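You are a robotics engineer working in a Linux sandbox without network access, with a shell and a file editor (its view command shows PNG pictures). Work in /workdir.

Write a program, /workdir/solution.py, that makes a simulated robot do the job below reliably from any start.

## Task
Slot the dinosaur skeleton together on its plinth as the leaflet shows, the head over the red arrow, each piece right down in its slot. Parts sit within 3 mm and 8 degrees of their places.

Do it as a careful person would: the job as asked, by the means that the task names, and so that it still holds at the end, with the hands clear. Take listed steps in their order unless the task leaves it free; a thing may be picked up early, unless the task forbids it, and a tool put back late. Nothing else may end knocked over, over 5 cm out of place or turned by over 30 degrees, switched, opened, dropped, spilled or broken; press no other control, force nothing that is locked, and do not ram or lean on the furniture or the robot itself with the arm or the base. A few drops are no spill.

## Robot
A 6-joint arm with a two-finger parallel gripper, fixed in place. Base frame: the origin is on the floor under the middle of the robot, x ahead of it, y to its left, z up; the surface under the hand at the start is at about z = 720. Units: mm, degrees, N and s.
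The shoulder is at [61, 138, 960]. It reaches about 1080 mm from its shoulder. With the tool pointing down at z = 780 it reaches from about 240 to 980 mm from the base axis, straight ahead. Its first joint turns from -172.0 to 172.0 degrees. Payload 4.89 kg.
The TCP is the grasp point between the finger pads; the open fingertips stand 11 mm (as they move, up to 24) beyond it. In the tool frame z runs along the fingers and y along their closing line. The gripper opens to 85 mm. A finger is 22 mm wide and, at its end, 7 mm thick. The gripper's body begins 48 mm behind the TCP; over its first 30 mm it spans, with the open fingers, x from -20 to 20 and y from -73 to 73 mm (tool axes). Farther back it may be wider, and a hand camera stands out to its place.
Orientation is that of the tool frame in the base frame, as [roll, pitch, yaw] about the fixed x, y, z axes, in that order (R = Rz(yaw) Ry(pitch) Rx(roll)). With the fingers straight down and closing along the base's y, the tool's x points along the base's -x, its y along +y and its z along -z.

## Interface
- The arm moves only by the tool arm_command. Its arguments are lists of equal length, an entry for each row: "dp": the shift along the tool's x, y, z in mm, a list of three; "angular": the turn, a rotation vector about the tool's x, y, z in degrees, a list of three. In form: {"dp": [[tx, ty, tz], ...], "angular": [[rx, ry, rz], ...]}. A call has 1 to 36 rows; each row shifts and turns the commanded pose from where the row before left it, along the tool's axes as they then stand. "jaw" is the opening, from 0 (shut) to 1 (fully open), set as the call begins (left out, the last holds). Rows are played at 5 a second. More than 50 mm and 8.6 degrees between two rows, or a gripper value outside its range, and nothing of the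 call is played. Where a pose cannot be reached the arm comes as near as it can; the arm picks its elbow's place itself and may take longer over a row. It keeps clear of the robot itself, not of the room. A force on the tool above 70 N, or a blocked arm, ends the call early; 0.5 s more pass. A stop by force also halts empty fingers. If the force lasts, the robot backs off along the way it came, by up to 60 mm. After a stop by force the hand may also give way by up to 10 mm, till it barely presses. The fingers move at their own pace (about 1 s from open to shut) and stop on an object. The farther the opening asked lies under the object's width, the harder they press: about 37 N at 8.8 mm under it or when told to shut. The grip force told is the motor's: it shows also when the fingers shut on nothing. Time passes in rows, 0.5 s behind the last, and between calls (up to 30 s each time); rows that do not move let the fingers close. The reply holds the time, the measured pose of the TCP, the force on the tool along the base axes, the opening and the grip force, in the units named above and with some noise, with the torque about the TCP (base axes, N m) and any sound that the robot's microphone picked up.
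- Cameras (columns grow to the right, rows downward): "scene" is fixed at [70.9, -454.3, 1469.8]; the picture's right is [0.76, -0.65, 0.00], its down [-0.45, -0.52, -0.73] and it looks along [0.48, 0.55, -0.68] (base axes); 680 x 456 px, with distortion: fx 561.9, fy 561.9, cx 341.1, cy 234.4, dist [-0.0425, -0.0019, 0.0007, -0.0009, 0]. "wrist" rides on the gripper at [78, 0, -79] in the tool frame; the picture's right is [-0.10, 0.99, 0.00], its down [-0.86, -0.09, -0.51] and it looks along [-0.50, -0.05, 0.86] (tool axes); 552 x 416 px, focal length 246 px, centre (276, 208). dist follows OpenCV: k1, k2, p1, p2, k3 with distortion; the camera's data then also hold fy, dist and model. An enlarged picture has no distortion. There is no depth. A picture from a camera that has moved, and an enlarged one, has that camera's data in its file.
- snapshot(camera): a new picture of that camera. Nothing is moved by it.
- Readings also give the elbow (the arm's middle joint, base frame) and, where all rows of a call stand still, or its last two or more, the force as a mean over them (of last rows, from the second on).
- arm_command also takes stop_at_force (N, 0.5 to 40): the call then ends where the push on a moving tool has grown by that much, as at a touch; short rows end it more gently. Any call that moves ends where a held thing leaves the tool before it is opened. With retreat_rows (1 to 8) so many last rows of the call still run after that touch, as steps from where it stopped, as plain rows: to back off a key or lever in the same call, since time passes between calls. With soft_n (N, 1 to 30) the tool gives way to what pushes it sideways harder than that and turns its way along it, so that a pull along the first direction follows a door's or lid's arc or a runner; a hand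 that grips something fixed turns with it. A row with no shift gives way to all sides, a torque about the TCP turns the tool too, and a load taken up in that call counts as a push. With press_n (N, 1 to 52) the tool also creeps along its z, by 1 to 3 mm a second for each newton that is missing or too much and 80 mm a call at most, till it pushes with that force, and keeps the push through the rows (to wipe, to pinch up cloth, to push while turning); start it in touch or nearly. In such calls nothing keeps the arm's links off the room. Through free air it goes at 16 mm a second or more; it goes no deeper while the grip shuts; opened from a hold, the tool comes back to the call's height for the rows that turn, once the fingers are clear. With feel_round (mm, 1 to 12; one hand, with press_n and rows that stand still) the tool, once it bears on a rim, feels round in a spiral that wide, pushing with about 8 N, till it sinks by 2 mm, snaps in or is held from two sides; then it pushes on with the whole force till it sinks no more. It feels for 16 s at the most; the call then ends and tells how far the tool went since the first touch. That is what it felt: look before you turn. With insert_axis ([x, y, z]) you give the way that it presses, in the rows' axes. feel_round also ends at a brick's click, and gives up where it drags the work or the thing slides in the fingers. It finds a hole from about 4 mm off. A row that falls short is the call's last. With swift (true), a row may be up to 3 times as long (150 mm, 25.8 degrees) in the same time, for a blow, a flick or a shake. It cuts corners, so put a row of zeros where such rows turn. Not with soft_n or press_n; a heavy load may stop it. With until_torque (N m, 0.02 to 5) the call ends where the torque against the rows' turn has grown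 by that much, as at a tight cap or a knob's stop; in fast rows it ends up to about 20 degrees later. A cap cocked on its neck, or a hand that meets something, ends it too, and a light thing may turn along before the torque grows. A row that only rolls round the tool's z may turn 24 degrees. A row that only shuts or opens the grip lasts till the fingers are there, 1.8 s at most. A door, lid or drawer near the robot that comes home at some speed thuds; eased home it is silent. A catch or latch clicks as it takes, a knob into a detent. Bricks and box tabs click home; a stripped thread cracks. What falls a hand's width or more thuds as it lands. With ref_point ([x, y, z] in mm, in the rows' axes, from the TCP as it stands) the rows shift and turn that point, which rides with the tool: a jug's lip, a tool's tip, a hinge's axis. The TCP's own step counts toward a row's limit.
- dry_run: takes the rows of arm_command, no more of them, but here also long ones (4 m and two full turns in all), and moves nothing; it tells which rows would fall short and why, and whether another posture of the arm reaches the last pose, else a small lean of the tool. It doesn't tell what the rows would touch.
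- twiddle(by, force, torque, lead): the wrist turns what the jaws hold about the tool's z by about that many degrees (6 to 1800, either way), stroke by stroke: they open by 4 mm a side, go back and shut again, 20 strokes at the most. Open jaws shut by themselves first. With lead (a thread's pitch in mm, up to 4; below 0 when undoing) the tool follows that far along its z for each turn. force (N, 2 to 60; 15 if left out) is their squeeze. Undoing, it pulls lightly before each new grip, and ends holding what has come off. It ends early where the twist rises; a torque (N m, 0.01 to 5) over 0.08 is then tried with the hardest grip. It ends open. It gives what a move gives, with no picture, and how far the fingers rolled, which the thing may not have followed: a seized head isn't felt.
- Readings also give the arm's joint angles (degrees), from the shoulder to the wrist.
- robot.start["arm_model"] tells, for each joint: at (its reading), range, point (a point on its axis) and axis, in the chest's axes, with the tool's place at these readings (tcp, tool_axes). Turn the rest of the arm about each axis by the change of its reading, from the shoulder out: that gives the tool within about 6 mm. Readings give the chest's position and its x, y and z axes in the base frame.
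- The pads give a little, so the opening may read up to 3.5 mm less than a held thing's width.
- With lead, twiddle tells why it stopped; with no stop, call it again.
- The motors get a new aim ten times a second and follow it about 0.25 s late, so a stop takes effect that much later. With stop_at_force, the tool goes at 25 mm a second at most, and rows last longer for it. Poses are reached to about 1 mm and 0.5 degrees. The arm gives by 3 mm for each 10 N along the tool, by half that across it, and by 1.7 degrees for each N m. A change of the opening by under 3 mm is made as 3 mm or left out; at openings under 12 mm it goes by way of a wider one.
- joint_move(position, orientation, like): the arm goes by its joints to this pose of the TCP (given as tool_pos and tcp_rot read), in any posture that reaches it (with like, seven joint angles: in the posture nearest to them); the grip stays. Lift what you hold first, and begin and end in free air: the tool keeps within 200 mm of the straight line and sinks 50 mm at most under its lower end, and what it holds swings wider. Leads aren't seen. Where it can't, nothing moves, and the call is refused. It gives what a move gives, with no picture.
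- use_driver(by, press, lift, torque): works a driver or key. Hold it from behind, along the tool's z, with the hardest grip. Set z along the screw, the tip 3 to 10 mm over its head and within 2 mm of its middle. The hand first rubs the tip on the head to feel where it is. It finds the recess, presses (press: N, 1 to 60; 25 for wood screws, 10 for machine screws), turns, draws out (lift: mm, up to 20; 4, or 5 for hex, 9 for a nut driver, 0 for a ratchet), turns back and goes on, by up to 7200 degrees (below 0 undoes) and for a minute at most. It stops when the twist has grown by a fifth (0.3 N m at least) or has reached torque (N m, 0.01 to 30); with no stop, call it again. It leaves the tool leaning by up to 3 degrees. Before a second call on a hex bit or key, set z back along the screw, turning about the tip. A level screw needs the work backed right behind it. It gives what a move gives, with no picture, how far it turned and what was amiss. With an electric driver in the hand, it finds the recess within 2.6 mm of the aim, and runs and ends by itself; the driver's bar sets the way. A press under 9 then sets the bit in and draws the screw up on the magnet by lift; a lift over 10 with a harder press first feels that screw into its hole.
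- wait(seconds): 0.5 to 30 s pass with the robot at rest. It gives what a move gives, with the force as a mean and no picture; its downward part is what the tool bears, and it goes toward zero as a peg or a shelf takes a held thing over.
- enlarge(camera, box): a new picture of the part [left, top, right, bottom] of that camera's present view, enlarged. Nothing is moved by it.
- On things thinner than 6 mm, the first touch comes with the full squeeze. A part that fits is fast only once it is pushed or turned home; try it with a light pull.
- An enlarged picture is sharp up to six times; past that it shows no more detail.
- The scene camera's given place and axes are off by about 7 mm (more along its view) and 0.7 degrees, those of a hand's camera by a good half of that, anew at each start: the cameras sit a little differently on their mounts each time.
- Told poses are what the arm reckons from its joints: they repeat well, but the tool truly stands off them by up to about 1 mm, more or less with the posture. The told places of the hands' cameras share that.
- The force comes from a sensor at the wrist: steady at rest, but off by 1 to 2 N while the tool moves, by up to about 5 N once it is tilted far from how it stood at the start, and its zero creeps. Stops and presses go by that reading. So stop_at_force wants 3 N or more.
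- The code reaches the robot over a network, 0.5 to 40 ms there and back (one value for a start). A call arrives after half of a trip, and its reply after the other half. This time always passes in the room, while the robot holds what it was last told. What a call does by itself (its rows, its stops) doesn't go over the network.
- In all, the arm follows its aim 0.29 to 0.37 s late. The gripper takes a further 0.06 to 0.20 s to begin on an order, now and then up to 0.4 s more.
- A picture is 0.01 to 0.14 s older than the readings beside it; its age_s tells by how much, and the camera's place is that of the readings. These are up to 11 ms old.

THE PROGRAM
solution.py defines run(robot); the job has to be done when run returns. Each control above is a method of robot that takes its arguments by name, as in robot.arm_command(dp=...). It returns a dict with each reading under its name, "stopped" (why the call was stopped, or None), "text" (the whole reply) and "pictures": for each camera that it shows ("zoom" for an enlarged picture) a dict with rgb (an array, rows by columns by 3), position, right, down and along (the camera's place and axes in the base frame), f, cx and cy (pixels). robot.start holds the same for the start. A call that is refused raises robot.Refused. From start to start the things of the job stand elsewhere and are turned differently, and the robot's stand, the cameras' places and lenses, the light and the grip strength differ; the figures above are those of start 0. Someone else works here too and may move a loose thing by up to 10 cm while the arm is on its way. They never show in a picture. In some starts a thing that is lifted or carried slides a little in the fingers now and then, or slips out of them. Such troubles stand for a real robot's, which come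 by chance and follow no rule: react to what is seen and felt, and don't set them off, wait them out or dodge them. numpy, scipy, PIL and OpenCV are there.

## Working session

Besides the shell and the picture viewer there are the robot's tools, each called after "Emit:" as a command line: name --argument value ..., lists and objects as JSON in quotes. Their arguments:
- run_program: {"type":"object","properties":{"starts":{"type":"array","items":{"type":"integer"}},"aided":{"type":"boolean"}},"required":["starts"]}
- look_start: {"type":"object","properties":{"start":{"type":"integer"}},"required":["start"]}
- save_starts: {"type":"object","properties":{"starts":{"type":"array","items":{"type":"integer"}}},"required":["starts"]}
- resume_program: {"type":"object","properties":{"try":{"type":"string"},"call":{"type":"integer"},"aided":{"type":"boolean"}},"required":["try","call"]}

Start 0 reads:
time_s: 0.0
tool_pos: [544.9, 130.9, 971.4]
tcp_rot: [180.0, 0.0, 180.0]
force: [0.0, 0.0, 0.0]
wrist_torque: [0.0, 0.0, 0.0]
opening: 85.1
gripper_force: 0.0
joint angles: [-0.3, 4.2, 0.0, 111.6, 115.8, 90.0, -0.4]
elbow: [91.1, 7.0, 1384.1]
chest position: [-0.1, 0.2, 960.0]
chest axes: [[1.0, -0.0001, 0.0], [0.0001, 1.0, 0.0], [0.0, 0.0, 1.0]]
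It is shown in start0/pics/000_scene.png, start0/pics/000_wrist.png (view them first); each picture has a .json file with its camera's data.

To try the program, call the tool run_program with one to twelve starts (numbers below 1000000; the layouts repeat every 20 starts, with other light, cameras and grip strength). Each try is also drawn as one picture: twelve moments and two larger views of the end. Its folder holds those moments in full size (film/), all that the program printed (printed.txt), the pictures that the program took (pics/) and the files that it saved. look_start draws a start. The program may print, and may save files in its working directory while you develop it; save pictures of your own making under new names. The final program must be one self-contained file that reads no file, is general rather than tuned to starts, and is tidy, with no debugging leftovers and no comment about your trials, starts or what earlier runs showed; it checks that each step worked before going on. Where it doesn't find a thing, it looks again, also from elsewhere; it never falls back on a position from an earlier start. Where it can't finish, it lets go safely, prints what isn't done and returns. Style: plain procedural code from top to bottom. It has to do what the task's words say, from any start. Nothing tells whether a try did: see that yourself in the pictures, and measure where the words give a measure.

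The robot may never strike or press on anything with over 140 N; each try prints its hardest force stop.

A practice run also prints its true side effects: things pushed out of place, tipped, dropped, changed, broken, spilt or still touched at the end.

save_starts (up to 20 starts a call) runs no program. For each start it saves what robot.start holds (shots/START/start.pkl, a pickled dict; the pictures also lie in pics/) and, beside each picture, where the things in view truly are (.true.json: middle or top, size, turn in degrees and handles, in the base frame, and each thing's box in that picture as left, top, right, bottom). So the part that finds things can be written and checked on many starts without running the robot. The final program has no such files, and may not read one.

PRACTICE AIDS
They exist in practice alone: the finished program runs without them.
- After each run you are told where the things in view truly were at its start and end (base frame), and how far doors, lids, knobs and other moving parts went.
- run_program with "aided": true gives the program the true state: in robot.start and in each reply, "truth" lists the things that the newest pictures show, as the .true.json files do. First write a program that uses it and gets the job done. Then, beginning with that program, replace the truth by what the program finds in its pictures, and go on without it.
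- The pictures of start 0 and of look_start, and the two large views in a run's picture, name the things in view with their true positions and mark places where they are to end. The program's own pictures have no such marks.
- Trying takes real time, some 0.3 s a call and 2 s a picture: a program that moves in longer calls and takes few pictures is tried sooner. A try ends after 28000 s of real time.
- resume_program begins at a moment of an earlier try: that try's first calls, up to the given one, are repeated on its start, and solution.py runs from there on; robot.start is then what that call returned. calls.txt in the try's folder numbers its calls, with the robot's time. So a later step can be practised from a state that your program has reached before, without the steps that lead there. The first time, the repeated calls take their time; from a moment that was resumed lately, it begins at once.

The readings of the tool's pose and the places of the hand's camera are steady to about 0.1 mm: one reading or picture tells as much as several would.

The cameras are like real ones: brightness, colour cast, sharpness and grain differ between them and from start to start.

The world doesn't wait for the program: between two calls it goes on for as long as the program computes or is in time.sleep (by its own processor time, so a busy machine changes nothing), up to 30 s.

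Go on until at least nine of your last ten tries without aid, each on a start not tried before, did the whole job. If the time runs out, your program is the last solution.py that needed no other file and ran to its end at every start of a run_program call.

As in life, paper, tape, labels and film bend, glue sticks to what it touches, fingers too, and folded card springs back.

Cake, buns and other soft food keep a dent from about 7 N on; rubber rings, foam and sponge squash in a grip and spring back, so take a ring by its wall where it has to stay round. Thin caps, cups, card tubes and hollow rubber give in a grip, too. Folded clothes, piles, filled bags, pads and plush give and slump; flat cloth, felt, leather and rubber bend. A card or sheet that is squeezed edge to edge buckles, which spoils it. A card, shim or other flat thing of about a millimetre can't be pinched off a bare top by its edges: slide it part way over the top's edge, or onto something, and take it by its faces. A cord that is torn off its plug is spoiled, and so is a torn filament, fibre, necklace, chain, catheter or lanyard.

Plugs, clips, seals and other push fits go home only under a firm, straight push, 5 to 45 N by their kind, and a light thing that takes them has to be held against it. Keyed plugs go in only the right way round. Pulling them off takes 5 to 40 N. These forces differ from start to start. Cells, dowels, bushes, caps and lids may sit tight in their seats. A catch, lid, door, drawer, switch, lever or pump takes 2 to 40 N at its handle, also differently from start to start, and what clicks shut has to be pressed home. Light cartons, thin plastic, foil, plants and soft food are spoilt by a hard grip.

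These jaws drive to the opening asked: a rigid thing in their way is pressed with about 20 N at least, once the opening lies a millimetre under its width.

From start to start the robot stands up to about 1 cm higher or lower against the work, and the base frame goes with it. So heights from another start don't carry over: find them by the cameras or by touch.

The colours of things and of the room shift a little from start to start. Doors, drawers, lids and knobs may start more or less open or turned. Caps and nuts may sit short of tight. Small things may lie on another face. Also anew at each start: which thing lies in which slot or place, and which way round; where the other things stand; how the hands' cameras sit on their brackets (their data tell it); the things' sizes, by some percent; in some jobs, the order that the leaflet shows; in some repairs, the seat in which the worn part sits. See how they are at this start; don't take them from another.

View /workdir/start0/pics/000_scene.png

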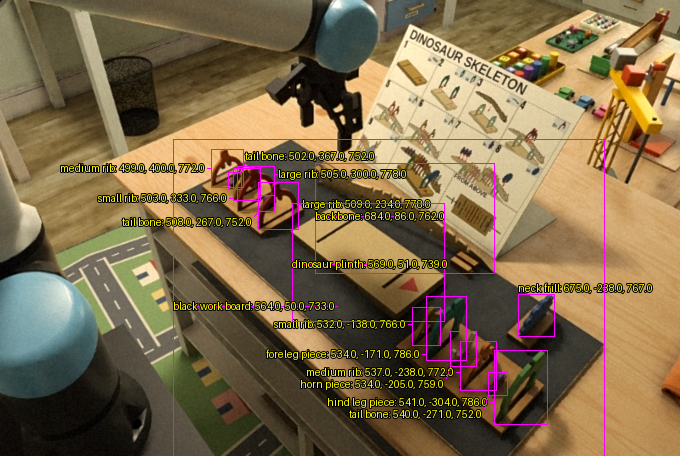

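View /workdir/start0/pics/000_wrist.png

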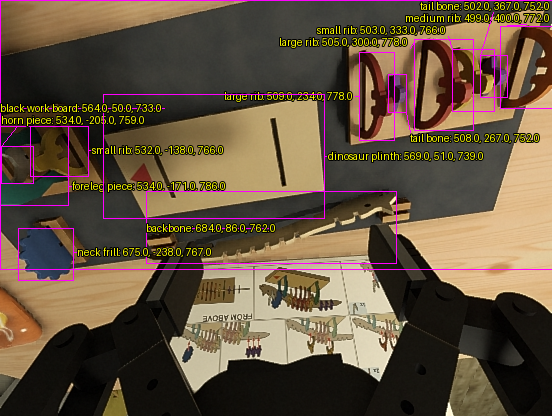

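```bash
cd /workdir; ls -laR . | head -50; for f in start0/pics/*.json; do echo $f; cat $f; echo; done; nproc; free -g; python3 -c "import cv2, numpy, scipy; print(cv2.__version__, numpy.__version__, scipy.__version__)"; pip list 2>/dev/null
```

```text
.:
total 16
drwxr-xr-x  4 agent agent 4096 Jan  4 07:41 .
drwxr-xr-x 22 root  root  4096 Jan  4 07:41 ..
drwxr-xr-x  2 agent agent 4096 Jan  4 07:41 pics
drwxr-xr-x  3 agent agent 4096 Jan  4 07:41 start0

./pics:
total 8
drwxr-xr-x 2 agent agent 4096 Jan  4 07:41 .
drwxr-xr-x 4 agent agent 4096 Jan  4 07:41 ..

./start0:
total 12
drwxr-xr-x 3 agent agent 4096 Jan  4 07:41 .
drwxr-xr-x 4 agent agent 4096 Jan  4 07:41 ..
drwxr-xr-x 2 agent agent 4096 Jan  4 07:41 pics

./start0/pics:
total 880
drwxr-xr-x 2 agent agent   4096 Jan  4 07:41 .
drwxr-xr-x 3 agent agent   4096 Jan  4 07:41 ..
-rw-r--r-- 1 agent agent    275 Jan  1  1970 000_scene.json
-rw-r--r-- 1 agent agent 551025 Jan  1  1970 000_scene.png
-rw-r--r-- 1 agent agent    196 Jan  1  1970 000_wrist.json
-rw-r--r-- 1 agent agent 330808 Jan  1  1970 000_wrist.png
start0/pics/000_scene.json
{"position": [70.9, -454.3, 1469.8], "right": [0.758, -0.6522, 0.0], "down": [-0.4452, -0.5175, -0.7307], "along": [0.4766, 0.5539, -0.6827], "f": 561.9, "cx": 341.1, "cy": 234.4, "fy": 561.9, "dist": [-0.0425, -0.0019, 0.0007, -0.0009, 0], "model": "radial", "age_s": 0.111}
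start0/pics/000_wrist.json
{"position": [468.5, 130.8, 1050.6], "right": [0.1046, 0.9945, -0.0006], "down": [0.8582, -0.09, 0.5054], "along": [0.5026, -0.0534, -0.8629], "f": 246.1, "cx": 276.0, "cy": 208.0, "age_s": 0.084}
2
               total        used        free      shared  buff/cache   available
Mem:               3           0           3           0           0           3
Swap:              0           0           0
4.12.0 2.3.5 1.16.1
```

Emit:
save_starts --starts '[0,1,2,3,4,5,6,7,8,9,10,11,12,13,14,15,16,17,18,19]'

```text
shots/0: start.pkl, pics/000_scene.true.json, pics/000_wrist.true.json
shots/1: start.pkl, pics/000_scene.true.json, pics/000_wrist.true.json
shots/2: start.pkl, pics/000_scene.true.json, pics/000_wrist.true.json
shots/3: start.pkl, pics/000_scene.true.json, pics/000_wrist.true.json
shots/4: start.pkl, pics/000_scene.true.json, pics/000_wrist.true.json
shots/5: start.pkl, pics/000_scene.true.json, pics/000_wrist.true.json
shots/6: start.pkl, pics/000_scene.true.json, pics/000_wrist.true.json
shots/7: start.pkl, pics/000_scene.true.json, pics/000_wrist.true.json
shots/8: start.pkl, pics/000_scene.true.json, pics/000_wrist.true.json
shots/9: start.pkl, pics/000_scene.true.json, pics/000_wrist.true.json
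shots/10: start.pkl, pics/000_scene.true.json, pics/000_wrist.true.json
shots/11: start.pkl, pics/000_scene.true.json, pics/000_wrist.true.json
shots/12: start.pkl, pics/000_scene.true.json, pics/000_wrist.true.json
shots/13: start.pkl, pics/000_scene.true.json, pics/000_wrist.true.json
shots/14: start.pkl, pics/000_scene.true.json, pics/000_wrist.true.json
shots/15: start.pkl, pics/000_scene.true.json, pics/000_wrist.true.json
shots/16: start.pkl, pics/000_scene.true.json, pics/000_wrist.true.json
shots/17: start.pkl, pics/000_scene.true.json, pics/000_wrist.true.json
shots/18: start.pkl, pics/000_scene.true.json, pics/000_wrist.true.json
shots/19: start.pkl, pics/000_scene.true.json, pics/000_wrist.true.json
```

```bash
cd /workdir; ls -R shots/0; cat shots/0/pics/000_scene.true.json; echo; python3 -c "
import pickle
s=pickle.load(open('shots/0/start.pkl','rb'))
for k,v in s.items():
    if k=='pictures':
        for c,p in v.items(): print(c,{a:(b.shape if a=='rgb' else b) for a,b in p.items()})
    else: print(k,v)
"
```

```text
shots/0:
pics
start.pkl

shots/0/pics:
000_scene.json
000_scene.png
000_scene.true.json
000_wrist.json
000_wrist.png
000_wrist.true.json
{"time_s": 0.0, "things": [{"name": "hind leg piece", "centre": [541.0, -304.0, 786.0], "size": [6.0, 96.0, 108.0], "yaw": 93.0, "tilt": 0, "foot_top_z": [732.0, 840.0], "box": [494, 350, 547, 424]}, {"name": "foreleg piece", "centre": [534.0, -171.0, 786.0], "size": [6.0, 78.0, 108.0], "yaw": 93.0, "tilt": 0, "foot_top_z": [732.0, 840.0], "box": [426, 296, 466, 360]}, {"name": "backbone", "centre": [684.0, 86.0, 762.0], "size": [412.0, 6.0, 66.0], "yaw": 102.0, "tilt": 0, "foot_top_z": [729.0, 795.0], "box": [315, 163, 494, 273]}, {"name": "small rib", "centre": [503.0, 333.0, 766.0], "size": [6.0, 63.0,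 68.0], "yaw": 93.0, "tilt": 0, "foot_top_z": [732.0, 801.0], "box": [233, 168, 260, 200]}, {"name": "medium rib", "centre": [537.0, -238.0, 772.0], "size": [6.0, 78.0, 80.0], "yaw": 93.0, "tilt": 0, "foot_top_z": [732.0, 812.0], "box": [460, 341, 496, 390]}, {"name": "large rib", "centre": [509.0, 234.0, 778.0], "size": [6.0, 91.0, 91.0], "yaw": 93.0, "tilt": 0, "foot_top_z": [732.0, 823.0], "box": [258, 182, 298, 229]}, {"name": "large rib", "centre": [505.0, 300.0, 778.0], "size": [6.0, 91.0, 91.0], "yaw": 93.0, "tilt": 0, "foot_top_z": [732.0, 823.0], "box": [237, 166, 274, 211]}, {"name": "medium rib", "centre": [499.0, 400.0, 772.0], "size": [6.0, 78.0, 80.0], "yaw": 93.0, "tilt": 0, "foot_top_z": [732.0, 812.0], "box": [211, 149, 243, 187]}, {"name": "small rib", "centre": [532.0, -138.0, 766.0], "size": [6.0, 63.0, 68.0], "yaw": 93.0, "tilt": 0, "foot_top_z": [732.0, 801.0], "box": [412, 307, 440, 345]}, {"name": "tail bone", "centre": [508.0, 267.0, 752.0], "size": [6.0, 39.0, 40.0], "yaw": 93.0, "tilt": 0, "foot_top_z": [732.0, 772.0], "box": [258, 195, 274, 211]}, {"name": "tail bone", "centre": [502.0, 367.0, 752.0], "size": [6.0, 39.0, 40.0], "yaw": 93.0, "tilt": 0, "foot_top_z": [732.0, 772.0], "box": [228, 172, 241, 189]}, {"name": "tail bone", "centre": [540.0, -271.0, 752.0], "size": [6.0, 39.0, 40.0], "yaw": 93.0, "tilt": 0, "foot_top_z": [732.0, 772.0], "box": [488, 372, 507, 395]}, {"name": "neck frill", "centre": [675.0, -238.0, 767.0], "size": [6.0, 90.0, 71.0], "yaw": 93.0, "tilt": 0, "foot_top_z": [732.0, 803.0], "box": [518, 294, 554, 336]}, {"name": "horn piece", "centre": [534.0, -205.0, 759.0], "size": [6.0, 52.0, 54.0], "yaw": 93.0, "tilt": 1, "foot_top_z": [732.0, 787.0], "box": [450, 331, 476, 366]}, {"name": "dinosaur plinth", "centre": [569.0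, 51.0, 739.0], "size": [265.0, 122.0, 20.0], "yaw": -87.0, "tilt": 0, "foot_top_z": [729.0, 749.0], "box": [292, 203, 444, 321]}, {"name": "black work board", "centre": [564.0, 50.0, 733.0], "size": [784.0, 314.0, 25.0], "yaw": -87.0, "tilt": 0, "foot_top_z": [720.0, 746.0], "box": [173, 139, 604, 474]}]}
stopped None
text time_s: 0.0
tool_pos: [544.9, 130.9, 971.4]
tcp_rot: [180.0, 0.0, 180.0]
force: [0.0, 0.0, 0.0]
wrist_torque: [0.0, 0.0, 0.0]
opening: 85.1
gripper_force: 0.0
joint angles: [-0.3, 4.2, 0.0, 111.6, 115.8, 90.0, -0.4]
elbow: [91.1, 7.0, 1384.1]
chest position: [-0.1, 0.2, 960.0]
chest axes: [[1.0, -0.0001, 0.0], [0.0001, 1.0, 0.0], [0.0, 0.0, 1.0]]
time_s 0.0
tool_pos [544.9, 130.9, 971.4]
tcp_rot [180.0, 0.0, 180.0]
force [0.0, 0.0, 0.0]
wrist_torque [0.0, 0.0, 0.0]
opening 85.1
gripper_force 0.0
joint angles [-0.3, 4.2, 0.0, 111.6, 115.8, 90.0, -0.4]
elbow [91.1, 7.0, 1384.1]
chest position [-0.1, 0.2, 960.0]
chest axes [[1.0, -0.0001, 0.0], [0.0001, 1.0, 0.0], [0.0, 0.0, 1.0]]
scene {'position': array([  70.9, -454.3, 1469.8]), 'right': array([ 0.758 , -0.6522,  0.    ]), 'down': array([-0.4452, -0.5175, -0.7307]), 'along': array([ 0.4766,  0.5539, -0.6827]), 'f': 561.9, 'cx': 341.1, 'cy': 234.4, 'fy': 561.9, 'dist': array([-0.0425, -0.0019,  0.0007, -0.0009,  0.    ]), 'model': 'radial', 'age_s': 0.111, 'rgb': (456, 680, 3)}
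wrist {'position': array([ 468.5,  130.8, 1050.6]), 'right': array([ 1.046e-01,  9.945e-01, -6.000e-04]), 'down': array([ 0.8582, -0.09  ,  0.5054]), 'along': array([ 0.5026, -0.0534, -0.8629]), 'f': 246.1, 'cx': 276.0, 'cy': 208.0, 'age_s': 0.084, 'rgb': (416, 552, 3)}
arm_model {'at': [-0.34, 4.17, 0.0, 111.62, 115.83, 90.0, -0.35], 'range': [[-170.0, 170.0], [-95.0, 112.0], [0.0, 0.0], [2.0, 164.0], [-66.0, 273.0], [-170.0, 170.0], [-175.0, 175.0]], 'point': [[60.0, 0.0, 0.0], [60.8, 138.0, 0.0], [60.8, 138.0, 0.0], [90.9, 6.8, 423.9], [443.9, 4.7, 253.3], [444.6, 131.7, 253.3], [544.7, 131.1, 153.4]], 'axis': [[0.0, 0.0, 1.0], [0.006, 1.0, 0.0], [0.0, 0.0, 0.0], [0.006, 1.0, 0.0], [-0.006, -1.0, 0.0], [-1.0, 0.006, -0.0007], [0.0007, 0.0, -1.0]], 'slides': [False, False, False, False, False, False, False], 'tcp': [544.8, 131.1, 11.4], 'tool_axes': [[-1.0, -0.0001, -0.0007], [-0.0001, 1.0, 0.0], [0.0007, 0.0, -1.0]]}
```

```bash
cd /workdir; cat > solution.py <<'EOF'
def run(robot):
    for box in ([350,10,600,270],[385,45,475,135],[450,65,540,155],[490,85,580,175],[355,85,445,175],[410,110,500,200],[460,135,550,225],[380,140,470,230],[425,165,515,255],[190,130,330,240],[390,280,580,440],[290,150,500,320]):
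        r=robot.enlarge(camera='scene',box=box)
        print(r['text'], {k:(v.shape if k=='rgb' else v) for k,v in r['pictures']['zoom'].items()})
    for box in ([150,250,400,380],[330,10,552,170],[0,100,130,290],[130,170,420,280]):
        r=robot.enlarge(camera='wrist',box=box)
        print(r['text'], {k:(v.shape if k=='rgb' else v) for k,v in r['pictures']['zoom'].items()})
EOF
python3 - <<'EOF'
import json
for s in range(20):
    t=json.load(open(f'/workdir/shots/{s}/pics/000_scene.true.json'))['things']
    print('start',s,len(t))
    for o in t:
        if o['name'] in('backbone','dinosaur plinth','black work board','neck frill','horn piece','hind leg piece','foreleg piece'): print('   ',o['name'],o['centre'],o['size'],o['yaw'],o['tilt'],o['foot_top_z'])
EOF
```

```text
start 0 16
    hind leg piece [541.0, -304.0, 786.0] [6.0, 96.0, 108.0] 93.0 0 [732.0, 840.0]
    foreleg piece [534.0, -171.0, 786.0] [6.0, 78.0, 108.0] 93.0 0 [732.0, 840.0]
    backbone [684.0, 86.0, 762.0] [412.0, 6.0, 66.0] 102.0 0 [729.0, 795.0]
    neck frill [675.0, -238.0, 767.0] [6.0, 90.0, 71.0] 93.0 0 [732.0, 803.0]
    horn piece [534.0, -205.0, 759.0] [6.0, 52.0, 54.0] 93.0 1 [732.0, 787.0]
    dinosaur plinth [569.0, 51.0, 739.0] [265.0, 122.0, 20.0] -87.0 0 [729.0, 749.0]
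    black work board [564.0, 50.0, 733.0] [784.0, 314.0, 25.0] -87.0 0 [720.0, 746.0]
start 1 14
    hind leg piece [544.0, 144.0, 787.0] [6.0, 94.0, 105.0] -86.0 0 [734.0, 839.0]
    foreleg piece [575.0, -251.0, 787.0] [6.0, 77.0, 105.0] 94.0 0 [734.0, 839.0]
    backbone [717.0, 18.0, 763.0] [402.0, 6.0, 64.0] 101.0 0 [731.0, 795.0]
    neck frill [714.0, -313.0, 768.0] [6.0, 88.0, 69.0] 94.0 0 [734.0, 803.0]
    horn piece [576.0, -283.0, 760.0] [6.0, 51.0, 53.0] 94.0 1 [733.0, 787.0]
start 2 14
    hind leg piece [478.0, -352.0, 784.0] [6.0, 94.0, 105.0] -96.0 0 [731.0, 837.0]
    foreleg piece [491.0, -223.0, 784.0] [6.0, 76.0, 105.0] 84.0 0 [731.0, 837.0]
    backbone [678.0, 16.0, 763.0] [402.0, 6.0, 64.0] 84.0 0 [731.0, 795.0]
    neck frill [617.0, -309.0, 766.0] [6.0, 88.0, 69.0] 84.0 0 [731.0, 800.0]
    horn piece [487.0, -255.0, 758.0] [6.0, 51.0, 53.0] 84.0 1 [731.0, 785.0]
start 3 14
    hind leg piece [614.0, 68.0, 772.0] [6.0, 91.0, 102.0] -92.0 0 [721.0, 823.0]
    foreleg piece [597.0, -314.0, 772.0] [6.0, 74.0, 102.0] 88.0 0 [721.0, 823.0]
    backbone [765.0, -73.0, 752.0] [389.0, 6.0, 62.0] 88.0 0 [721.0, 783.0]
    neck frill [723.0, -390.0, 754.0] [6.0, 85.0, 66.0] 88.0 0 [721.0, 788.0]
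    horn piece [595.0, -346.0, 747.0] [6.0, 49.0, 51.0] -93.0 1 [721.0, 773.0]
start 4 16
    hind leg piece [600.0, 233.0, 780.0] [6.0, 95.0, 107.0] 94.0 0 [726.0, 833.0]
    foreleg piece [632.0, -235.0, 780.0] [6.0, 78.0, 107.0] 94.0 0 [726.0, 833.0]
    backbone [768.0, 39.0, 756.0] [409.0, 6.0, 65.0] 104.0 0 [724.0, 789.0]
    neck frill [773.0, -299.0, 761.0] [6.0, 89.0, 70.0] 94.0 0 [726.0, 796.0]
    horn piece [633.0, -268.0, 753.0] [6.0, 52.0, 54.0] 94.0 1 [726.0, 781.0]
    dinosaur plinth [666.0, -14.0, 733.0] [262.0, 121.0, 19.0] -86.0 0 [724.0, 743.0]
    black work board [661.0, -14.0, 727.0] [777.0, 311.0, 25.0] -86.0 0 [715.0, 740.0]
start 5 16
    hind leg piece [564.0, 99.0, 782.0] [6.0, 97.0, 109.0] 87.0 0 [727.0, 837.0]
    foreleg piece [541.0, -311.0, 782.0] [6.0, 79.0, 109.0] 87.0 0 [727.0, 837.0]
    backbone [713.0, -65.0, 758.0] [417.0, 6.0, 66.0] 98.0 0 [724.0, 791.0]
    neck frill [676.0, -394.0, 763.0] [6.0, 91.0, 71.0] 87.0 0 [727.0, 799.0]
    horn piece [538.0, -345.0, 755.0] [6.0, 53.0, 55.0] 87.0 1 [727.0, 783.0]
    dinosaur plinth [603.0, -92.0, 734.0] [268.0, 124.0, 20.0] -93.0 0 [724.0, 744.0]
    black work board [598.0, -92.0, 728.0] [794.0, 318.0, 26.0] -93.0 0 [715.0, 741.0]
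start 6 14
    hind leg piece [498.0, 286.0, 779.0] [6.0, 92.0, 103.0] 91.0 0 [728.0, 831.0]
    foreleg piece [502.0, -167.0, 779.0] [6.0, 75.0, 103.0] 91.0 0 [728.0, 831.0]
    backbone [663.0, 68.0, 756.0] [395.0, 6.0, 63.0] 98.0 0 [725.0, 788.0]
    neck frill [634.0, -237.0, 762.0] [6.0, 86.0, 68.0] 91.0 0 [728.0, 796.0]
    horn piece [501.0, -199.0, 754.0] [6.0, 50.0, 52.0] 88.0 1 [727.0, 780.0]
start 7 16
    hind leg piece [626.0, 109.0, 791.0] [6.0, 97.0, 109.0] 86.0 0 [736.0, 845.0]
    foreleg piece [589.0, -369.0, 791.0] [6.0, 80.0, 109.0] 86.0 0 [736.0, 845.0]
    backbone [778.0, -116.0, 769.0] [418.0, 6.0, 67.0] -94.0 0 [736.0, 803.0]
    neck frill [721.0, -455.0, 772.0] [6.0, 91.0, 72.0] 86.0 0 [736.0, 808.0]
    horn piece [585.0, -403.0, 763.0] [6.0, 53.0, 55.0] 86.0 1 [735.0, 791.0]
    dinosaur plinth [656.0, -151.0, 743.0] [268.0, 124.0, 20.0] -94.0 0 [733.0, 753.0]
    black work board [651.0, -151.0, 737.0] [796.0, 318.0, 26.0] -94.0 0 [724.0, 750.0]
start 8 16
    hind leg piece [656.0, 242.0, 776.0] [6.0, 96.0, 108.0] 86.0 0 [722.0, 830.0]
    foreleg piece [622.0, -231.0, 776.0] [6.0, 79.0, 108.0] 86.0 0 [722.0, 830.0]
    backbone [808.0, 21.0, 755.0] [413.0, 6.0, 66.0] 86.0 0 [722.0, 788.0]
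    neck frill [754.0, -315.0, 757.0] [6.0, 90.0, 71.0] 86.0 0 [722.0, 793.0]
    horn piece [618.0, -264.0, 749.0] [6.0, 52.0, 55.0] 86.0 1 [721.0, 777.0]
    dinosaur plinth [687.0, -15.0, 729.0] [265.0, 123.0, 20.0] -94.0 0 [719.0, 739.0]
    black work board [682.0, -14.0, 723.0] [787.0, 315.0, 26.0] -94.0 0 [710.0, 736.0]
start 9 16
    hind leg piece [580.0, 208.0, 777.0] [6.0, 96.0, 108.0] 96.0 0 [723.0, 831.0]
    foreleg piece [632.0, -262.0, 777.0] [6.0, 79.0, 108.0] 96.0 0 [723.0, 831.0]
    backbone [769.0, 14.0, 753.0] [413.0, 6.0, 66.0] 104.0 0 [720.0, 786.0]
    neck frill [777.0, -321.0, 758.0] [6.0, 90.0, 71.0] 96.0 0 [723.0, 794.0]
    horn piece [634.0, -295.0, 750.0] [6.0, 52.0, 54.0] 96.0 1 [722.0, 778.0]
    dinosaur plinth [657.0, -38.0, 730.0] [265.0, 123.0, 20.0] -84.0 0 [720.0, 740.0]
    black work board [652.0, -39.0, 724.0] [786.0, 314.0, 26.0] -84.0 0 [711.0, 737.0]
start 10 16
    hind leg piece [732.0, -110.0, 780.0] [6.0, 94.0, 105.0] -129.0 0 [727.0, 832.0]
    foreleg piece [481.0, -416.0, 780.0] [6.0, 76.0, 105.0] 51.0 0 [727.0, 832.0]
    backbone [770.0, -320.0, 759.0] [402.0, 6.0, 64.0] 51.0 0 [727.0, 791.0]
    neck frill [539.0, -556.0, 761.0] [6.0, 88.0, 69.0] 51.0 0 [727.0, 796.0]
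    horn piece [460.0, -440.0, 753.0] [6.0, 51.0, 53.0] 51.0 1 [726.0, 780.0]
    dinosaur plinth [654.0, -280.0, 734.0] [258.0, 119.0, 19.0] -129.0 0 [724.0, 743.0]
    black work board [650.0, -277.0, 728.0] [764.0, 306.0, 25.0] -129.0 0 [715.0, 740.0]
start 11 16
    hind leg piece [551.0, 291.0, 791.0] [6.0, 93.0, 104.0] 90.0 0 [739.0, 843.0]
    foreleg piece [554.0, -165.0, 791.0] [6.0, 76.0, 104.0] 90.0 0 [739.0, 843.0]
    backbone [715.0, 80.0, 768.0] [397.0, 6.0, 63.0] 82.0 0 [736.0, 799.0]
    neck frill [687.0, -236.0, 773.0] [6.0, 87.0, 68.0] 90.0 0 [739.0, 807.0]
    horn piece [553.0, -197.0, 765.0] [6.0, 50.0, 52.0] 90.0 1 [738.0, 791.0]
    dinosaur plinth [600.0, 47.0, 745.0] [255.0, 118.0, 19.0] -90.0 0 [736.0, 755.0]
    black work board [595.0, 47.0, 740.0] [756.0, 302.0, 25.0] -90.0 0 [727.0, 752.0]
start 12 14
    hind leg piece [571.0, 168.0, 790.0] [6.0, 95.0, 107.0] 87.0 0 [737.0, 843.0]
    foreleg piece [543.0, -298.0, 790.0] [6.0, 77.0, 107.0] 87.0 0 [737.0, 843.0]
    backbone [724.0, -60.0, 766.0] [407.0, 6.0, 65.0] 78.0 0 [734.0, 799.0]
    neck frill [674.0, -380.0, 772.0] [6.0, 89.0, 70.0] 87.0 0 [737.0, 807.0]
    horn piece [540.0, -331.0, 763.0] [6.0, 52.0, 54.0] 87.0 1 [736.0, 791.0]
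start 13 14
    hind leg piece [567.0, 379.0, 791.0] [6.0, 96.0, 108.0] 96.0 0 [737.0, 845.0]
    foreleg piece [619.0, -90.0, 791.0] [6.0, 78.0, 108.0] 96.0 0 [737.0, 845.0]
    backbone [755.0, 190.0, 770.0] [412.0, 6.0, 66.0] 96.0 0 [737.0, 803.0]
    neck frill [763.0, -150.0, 773.0] [6.0, 90.0, 71.0] -84.0 0 [737.0, 808.0]
    horn piece [621.0, -124.0, 764.0] [6.0, 52.0, 54.0] 96.0 1 [737.0, 792.0]
start 14 16
    hind leg piece [560.0, 199.0, 778.0] [6.0, 92.0, 104.0] 83.0 0 [726.0, 830.0]
    foreleg piece [505.0, -253.0, 778.0] [6.0, 75.0, 104.0] 83.0 0 [726.0, 830.0]
    backbone [695.0, -20.0, 754.0] [397.0, 6.0, 63.0] 90.0 0 [723.0, 786.0]
    neck frill [628.0, -340.0, 760.0] [6.0, 87.0, 68.0] 82.0 0 [726.0, 794.0]
    horn piece [500.0, -285.0, 752.0] [6.0, 50.0, 52.0] 83.0 1 [725.0, 778.0]
    dinosaur plinth [577.0, -49.0, 732.0] [255.0, 118.0, 19.0] -97.0 0 [723.0, 742.0]
    black work board [573.0, -48.0, 727.0] [755.0, 302.0, 25.0] -97.0 0 [714.0, 739.0]
start 15 16
    hind leg piece [600.0, 205.0, 788.0] [6.0, 98.0, 110.0] 86.0 0 [734.0, 843.0]
    foreleg piece [564.0, -275.0, 788.0] [6.0, 80.0, 110.0] 86.0 0 [734.0, 843.0]
    backbone [742.0, -24.0, 764.0] [419.0, 6.0, 67.0] 97.0 0 [731.0, 797.0]
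    neck frill [697.0, -361.0, 769.0] [6.0, 92.0, 72.0] 86.0 0 [733.0, 805.0]
    horn piece [560.0, -308.0, 761.0] [6.0, 53.0, 55.0] 86.0 1 [733.0, 789.0]
    dinosaur plinth [630.0, -56.0, 741.0] [269.0, 125.0, 20.0] -94.0 0 [731.0, 751.0]
    black work board [625.0, -55.0, 735.0] [798.0, 319.0, 26.0] -94.0 0 [722.0, 748.0]
start 16 14
    hind leg piece [812.0, 43.0, 782.0] [6.0, 96.0, 108.0] -47.0 0 [728.0, 836.0]
    foreleg piece [720.0, 140.0, 782.0] [6.0, 78.0, 108.0] 133.0 0 [728.0, 836.0]
    backbone [661.0, 446.0, 761.0] [412.0, 6.0, 66.0] 133.0 0 [728.0, 794.0]
    neck frill [871.0, 179.0, 764.0] [6.0, 90.0, 71.0] 133.0 0 [728.0, 799.0]
    horn piece [742.0, 114.0, 755.0] [6.0, 52.0, 54.0] 133.0 1 [728.0, 783.0]
start 17 16
    hind leg piece [544.0, -403.0, 781.0] [6.0, 97.0, 109.0] 92.0 0 [727.0, 836.0]
    foreleg piece [540.0, -268.0, 781.0] [6.0, 79.0, 109.0] 92.0 0 [727.0, 836.0]
    backbone [695.0, 8.0, 757.0] [417.0, 6.0, 66.0] 82.0 0 [724.0, 790.0]
    neck frill [680.0, -340.0, 762.0] [6.0, 91.0, 71.0] 92.0 0 [726.0, 798.0]
    horn piece [539.0, -302.0, 754.0] [6.0, 53.0, 55.0] 92.0 1 [726.0, 782.0]
    dinosaur plinth [583.0, -45.0, 734.0] [268.0, 124.0, 20.0] -88.0 0 [724.0, 744.0]
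    black work board [578.0, -45.0, 728.0] [793.0, 317.0, 26.0] -88.0 0 [715.0, 741.0]
start 18 16
    hind leg piece [541.0, 187.0, 780.0] [6.0, 93.0, 104.0] 96.0 0 [728.0, 832.0]
    foreleg piece [591.0, -267.0, 780.0] [6.0, 76.0, 104.0] 96.0 0 [728.0, 832.0]
    backbone [723.0, 4.0, 760.0] [398.0, 6.0, 63.0] 96.0 0 [728.0, 792.0]
    neck frill [731.0, -324.0, 762.0] [6.0, 87.0, 68.0] 96.0 0 [728.0, 796.0]
    horn piece [593.0, -299.0, 754.0] [6.0, 50.0, 53.0] 96.0 1 [728.0, 781.0]
    dinosaur plinth [615.0, -51.0, 735.0] [256.0, 118.0, 19.0] -84.0 0 [725.0, 744.0]
    black work board [610.0, -51.0, 729.0] [758.0, 303.0, 25.0] -84.0 0 [717.0, 742.0]
start 19 16
    hind leg piece [541.0, 147.0, 781.0] [6.0, 97.0, 108.0] 89.0 0 [727.0, 835.0]
    foreleg piece [532.0, -328.0, 781.0] [6.0, 79.0, 108.0] 89.0 0 [727.0, 835.0]
    backbone [693.0, -88.0, 757.0] [414.0, 6.0, 66.0] 78.0 0 [724.0, 790.0]
    neck frill [668.0, -406.0, 762.0] [6.0, 91.0, 71.0] 89.0 0 [727.0, 798.0]
    horn piece [530.0, -362.0, 754.0] [6.0, 53.0, 55.0] 89.0 1 [726.0, 782.0]
    dinosaur plinth [586.0, -108.0, 734.0] [266.0, 123.0, 20.0] -91.0 0 [724.0, 744.0]
    black work board [581.0, -108.0, 728.0] [789.0, 315.0, 26.0] -91.0 0 [715.0, 741.0]
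```

Emit:
run_program --starts '[0]'

```text
start 0: the program ran to its end; ended at 0 s after 16 calls; force stops 0; side effects: none; picture: runs/002_start0/film.png
truly, at the start (base frame, mm): hind leg piece middle [541.0, -304.0, 786.0], turned 93.0 degrees; foreleg piece middle [534.0, -171.0, 786.0], turned 93.0 degrees; backbone middle [684.0, 86.0, 762.0], turned 102.0 degrees; small rib middle [503.0, 333.0, 766.0], turned 93.0 degrees; medium rib middle [537.0, -238.0, 772.0], turned 93.0 degrees; large rib middle [509.0, 234.0, 778.0], turned 93.0 degrees; large rib middle [505.0, 300.0, 778.0], turned 93.0 degrees; medium rib middle [499.0, 400.0, 772.0], turned 93.0 degrees; small rib middle [532.0, -138.0, 766.0], turned 93.0 degrees; tail bone middle [508.0, 267.0, 752.0], turned 93.0 degrees; tail bone middle [502.0, 367.0, 752.0], turned 93.0 degrees; tail bone middle [540.0, -271.0, 752.0], turned 93.0 degrees; neck frill middle [675.0, -238.0, 767.0], turned 93.0 degrees; horn piece middle [534.0, -205.0, 759.0], turned 93.0 degrees; dinosaur plinth middle [569.0, 51.0, 739.0], turned -87.0 degrees; black work board middle [564.0, 50.0, 733.0], turned -87.0 degrees
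truly, at the end (base frame, mm): hind leg piece middle [541.0, -304.0, 786.0], turned 93.0 degrees; foreleg piece middle [534.0, -171.0, 786.0], turned 93.0 degrees; backbone middle [684.0, 86.0, 762.0], turned 102.0 degrees; small rib middle [503.0, 333.0, 766.0], turned 93.0 degrees; medium rib middle [537.0, -238.0, 772.0], turned 93.0 degrees; large rib middle [509.0, 234.0, 778.0], turned 93.0 degrees; large rib middle [505.0, 300.0, 778.0], turned 93.0 degrees; medium rib middle [499.0, 400.0, 772.0], turned 93.0 degrees; small rib middle [532.0, -138.0, 766.0], turned 93.0 degrees; tail bone middle [508.0, 267.0, 752.0], turned 93.0 degrees; tail bone middle [502.0, 367.0, 752.0], turned 93.0 degrees; tail bone middle [540.0, -271.0, 752.0], turned 93.0 degrees; neck frill middle [675.0, -238.0, 767.0], turned 93.0 degrees; horn piece middle [534.0, -205.0, 759.0], turned 93.0 degrees; dinosaur plinth middle [569.0, 51.0, 739.0], turned -87.0 degrees; black work board middle [564.0, 50.0, 733.0], turned -87.0 degrees
7, 'age_s': 0.088, 'rgb': (455, 680, 3)}
5.04 times; it has an f, cx and cy of its own {'position': array([  70.9, -454.3, 1469.8]), 'right': array([ 0.758 , -0.6522,  0.    ]), 'down': array([-0.4452, -0.5175, -0.7307]), 'along': array([ 0.4766,  0.5539, -0.6827]), 'f': 2829.5, 'cx': -312.0, 'cy': 351.4, 'age_s': 0.085, 'rgb': (455, 680, 3)}
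4.12 times; it has an f, cx and cy of its own {'position': array([  70.9, -454.3, 1469.8]), 'right': array([ 0.758 , -0.6522,  0.    ]), 'down': array([-0.4452, -0.5175, -0.7307]), 'along': array([ 0.4766,  0.5539, -0.6827]), 'f': 2316.5, 'cx': 675.5, 'cy': 432.2, 'age_s': 0.082, 'rgb': (455, 680, 3)}
2.80 times; it has an f, cx and cy of its own {'position': array([  70.9, -454.3, 1469.8]), 'right': array([ 0.758 , -0.6522,  0.    ]), 'down': array([-0.4452, -0.5175, -0.7307]), 'along': array([ 0.4766,  0.5539, -0.6827]), 'f': 1571.8, 'cx': -67.8, 'cy': -127.7, 'age_s': 0.102, 'rgb': (455, 680, 3)}
2.67 times; it has an f, cx and cy of its own {'position': array([  70.9, -454.3, 1469.8]), 'right': array([ 0.758 , -0.6522,  0.    ]), 'down': array([-0.4452, -0.5175, -0.7307]), 'along': array([ 0.4766,  0.5539, -0.6827]), 'f': 1498.1, 'cx': 195.2, 'cy': 226.3, 'age_s': 0.098, 'rgb': (455, 680, 3)}
2.21 times; it has an f, cx and cy of its own {'position': array([ 468.6,  130.8, 1050.7]), 'right': array([ 1.045e-01,  9.945e-01, -4.000e-04]), 'down': array([ 0.858 , -0.0899,  0.5057]), 'along': array([ 0.5029, -0.0532, -0.8627]), 'f': 543.3, 'cx': 278.2, 'cy': -28.3, 'age_s': 0.101, 'rgb': (416, 552, 3)}
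2.49 times; it has an f, cx and cy of its own {'position': array([ 468.6,  130.8, 1050.7]), 'right': array([ 1.045e-01,  9.945e-01, -4.000e-04]), 'down': array([ 0.858 , -0.0899,  0.5056]), 'along': array([ 0.5029, -0.0532, -0.8627]), 'f': 611.8, 'cx': -134.3, 'cy': 501.4, 'age_s': 0.111, 'rgb': (416, 552, 3)}
2.19 times; it has an f, cx and cy of its own {'position': array([ 468.6,  130.8, 1050.7]), 'right': array([ 1.045e-01,  9.945e-01, -4.000e-04]), 'down': array([ 0.858 , -0.0899,  0.5056]), 'along': array([ 0.5029, -0.0532, -0.8627]), 'f': 538.7, 'cx': 604.3, 'cy': 236.5, 'age_s': 0.108, 'rgb': (416, 552, 3)}
1.90 times; it has an f, cx and cy of its own {'position': array([ 468.6,  130.8, 1050.7]), 'right': array([ 1.045e-01,  9.945e-01, -4.000e-04]), 'down': array([ 0.858 , -0.0899,  0.5056]), 'along': array([ 0.5028, -0.0533, -0.8628]), 'f': 468.4, 'cx': 277.9, 'cy': 175.6, 'age_s': 0.104, 'rgb': (416, 552, 3)}
```

```bash
cd /workdir; ls -R runs/002_start0
```

```text
runs/002_start0:
calls.txt
film
film.png
pics
printed.txt
solution.py

runs/002_start0/film:
00_0s.png
01_0s.png
02_0s.png
03_0s.png
04_0s.png
05_0s.png
06_0s.png
07_0s.png
08_0s.png
09_0s.png
10_0s.png
11_0s.png

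runs/002_start0/pics:
000_scene.json
000_scene.png
000_wrist.json
000_wrist.png
001_zoom.json
001_zoom.png
002_zoom.json
002_zoom.png
003_zoom.json
003_zoom.png
004_zoom.json
004_zoom.png
005_zoom.json
005_zoom.png
006_zoom.json
006_zoom.png
007_zoom.json
007_zoom.png
008_zoom.json
008_zoom.png
009_zoom.json
009_zoom.png
010_zoom.json
010_zoom.png
011_zoom.json
011_zoom.png
012_zoom.json
012_zoom.png
013_zoom.json
013_zoom.png
014_zoom.json
014_zoom.png
015_zoom.json
015_zoom.png
016_zoom.json
016_zoom.png
```

View /workdir/runs/002_start0/film.png

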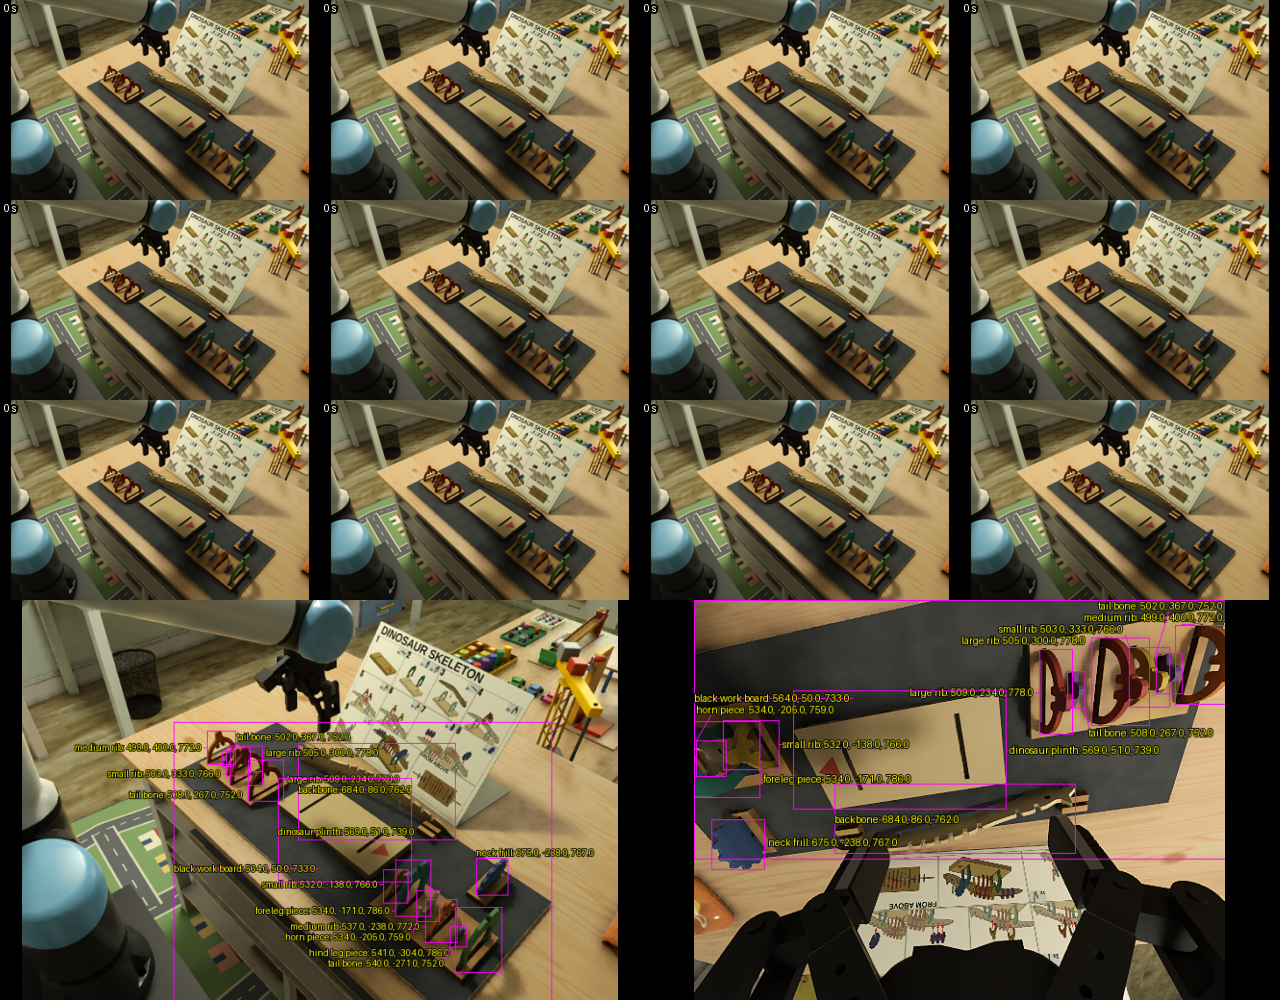

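```bash
cd /workdir; mkdir -p tmp; cat > mont.py <<'EOF'
import sys,cv2,numpy as np
def mont(files,out,cols=2,scale=1.0):
    ims=[cv2.imread(f) if isinstance(f,str) else f for f in files]
    if scale!=1: ims=[cv2.resize(i,None,fx=scale,fy=scale,interpolation=cv2.INTER_AREA if scale<1 else cv2.INTER_CUBIC) for i in ims]
    h=max(i.shape[0] for i in ims); w=max(i.shape[1] for i in ims)
    rows=(len(ims)+cols-1)//cols
    M=np.zeros((h*rows,w*cols,3),np.uint8)
    for k,i in enumerate(ims):
        M[k//cols*h:k//cols*h+i.shape[0],k%cols*w:k%cols*w+i.shape[1]]=i
    cv2.imwrite(out,M)
if __name__=='__main__':
    mont(sys.argv[4:],sys.argv[1],int(sys.argv[2]),float(sys.argv[3]))
EOF
P=runs/002_start0/pics; python3 mont.py tmp/a.png 2 1 $P/00{1,2,3,4}_zoom.png; python3 mont.py tmp/b.png 2 1 $P/00{5,6,8,9}_zoom.png;  python3 mont.py tmp/c.png 2 1 $P/0{07,10,11,12}_zoom.png
```

```text
(no output)
```

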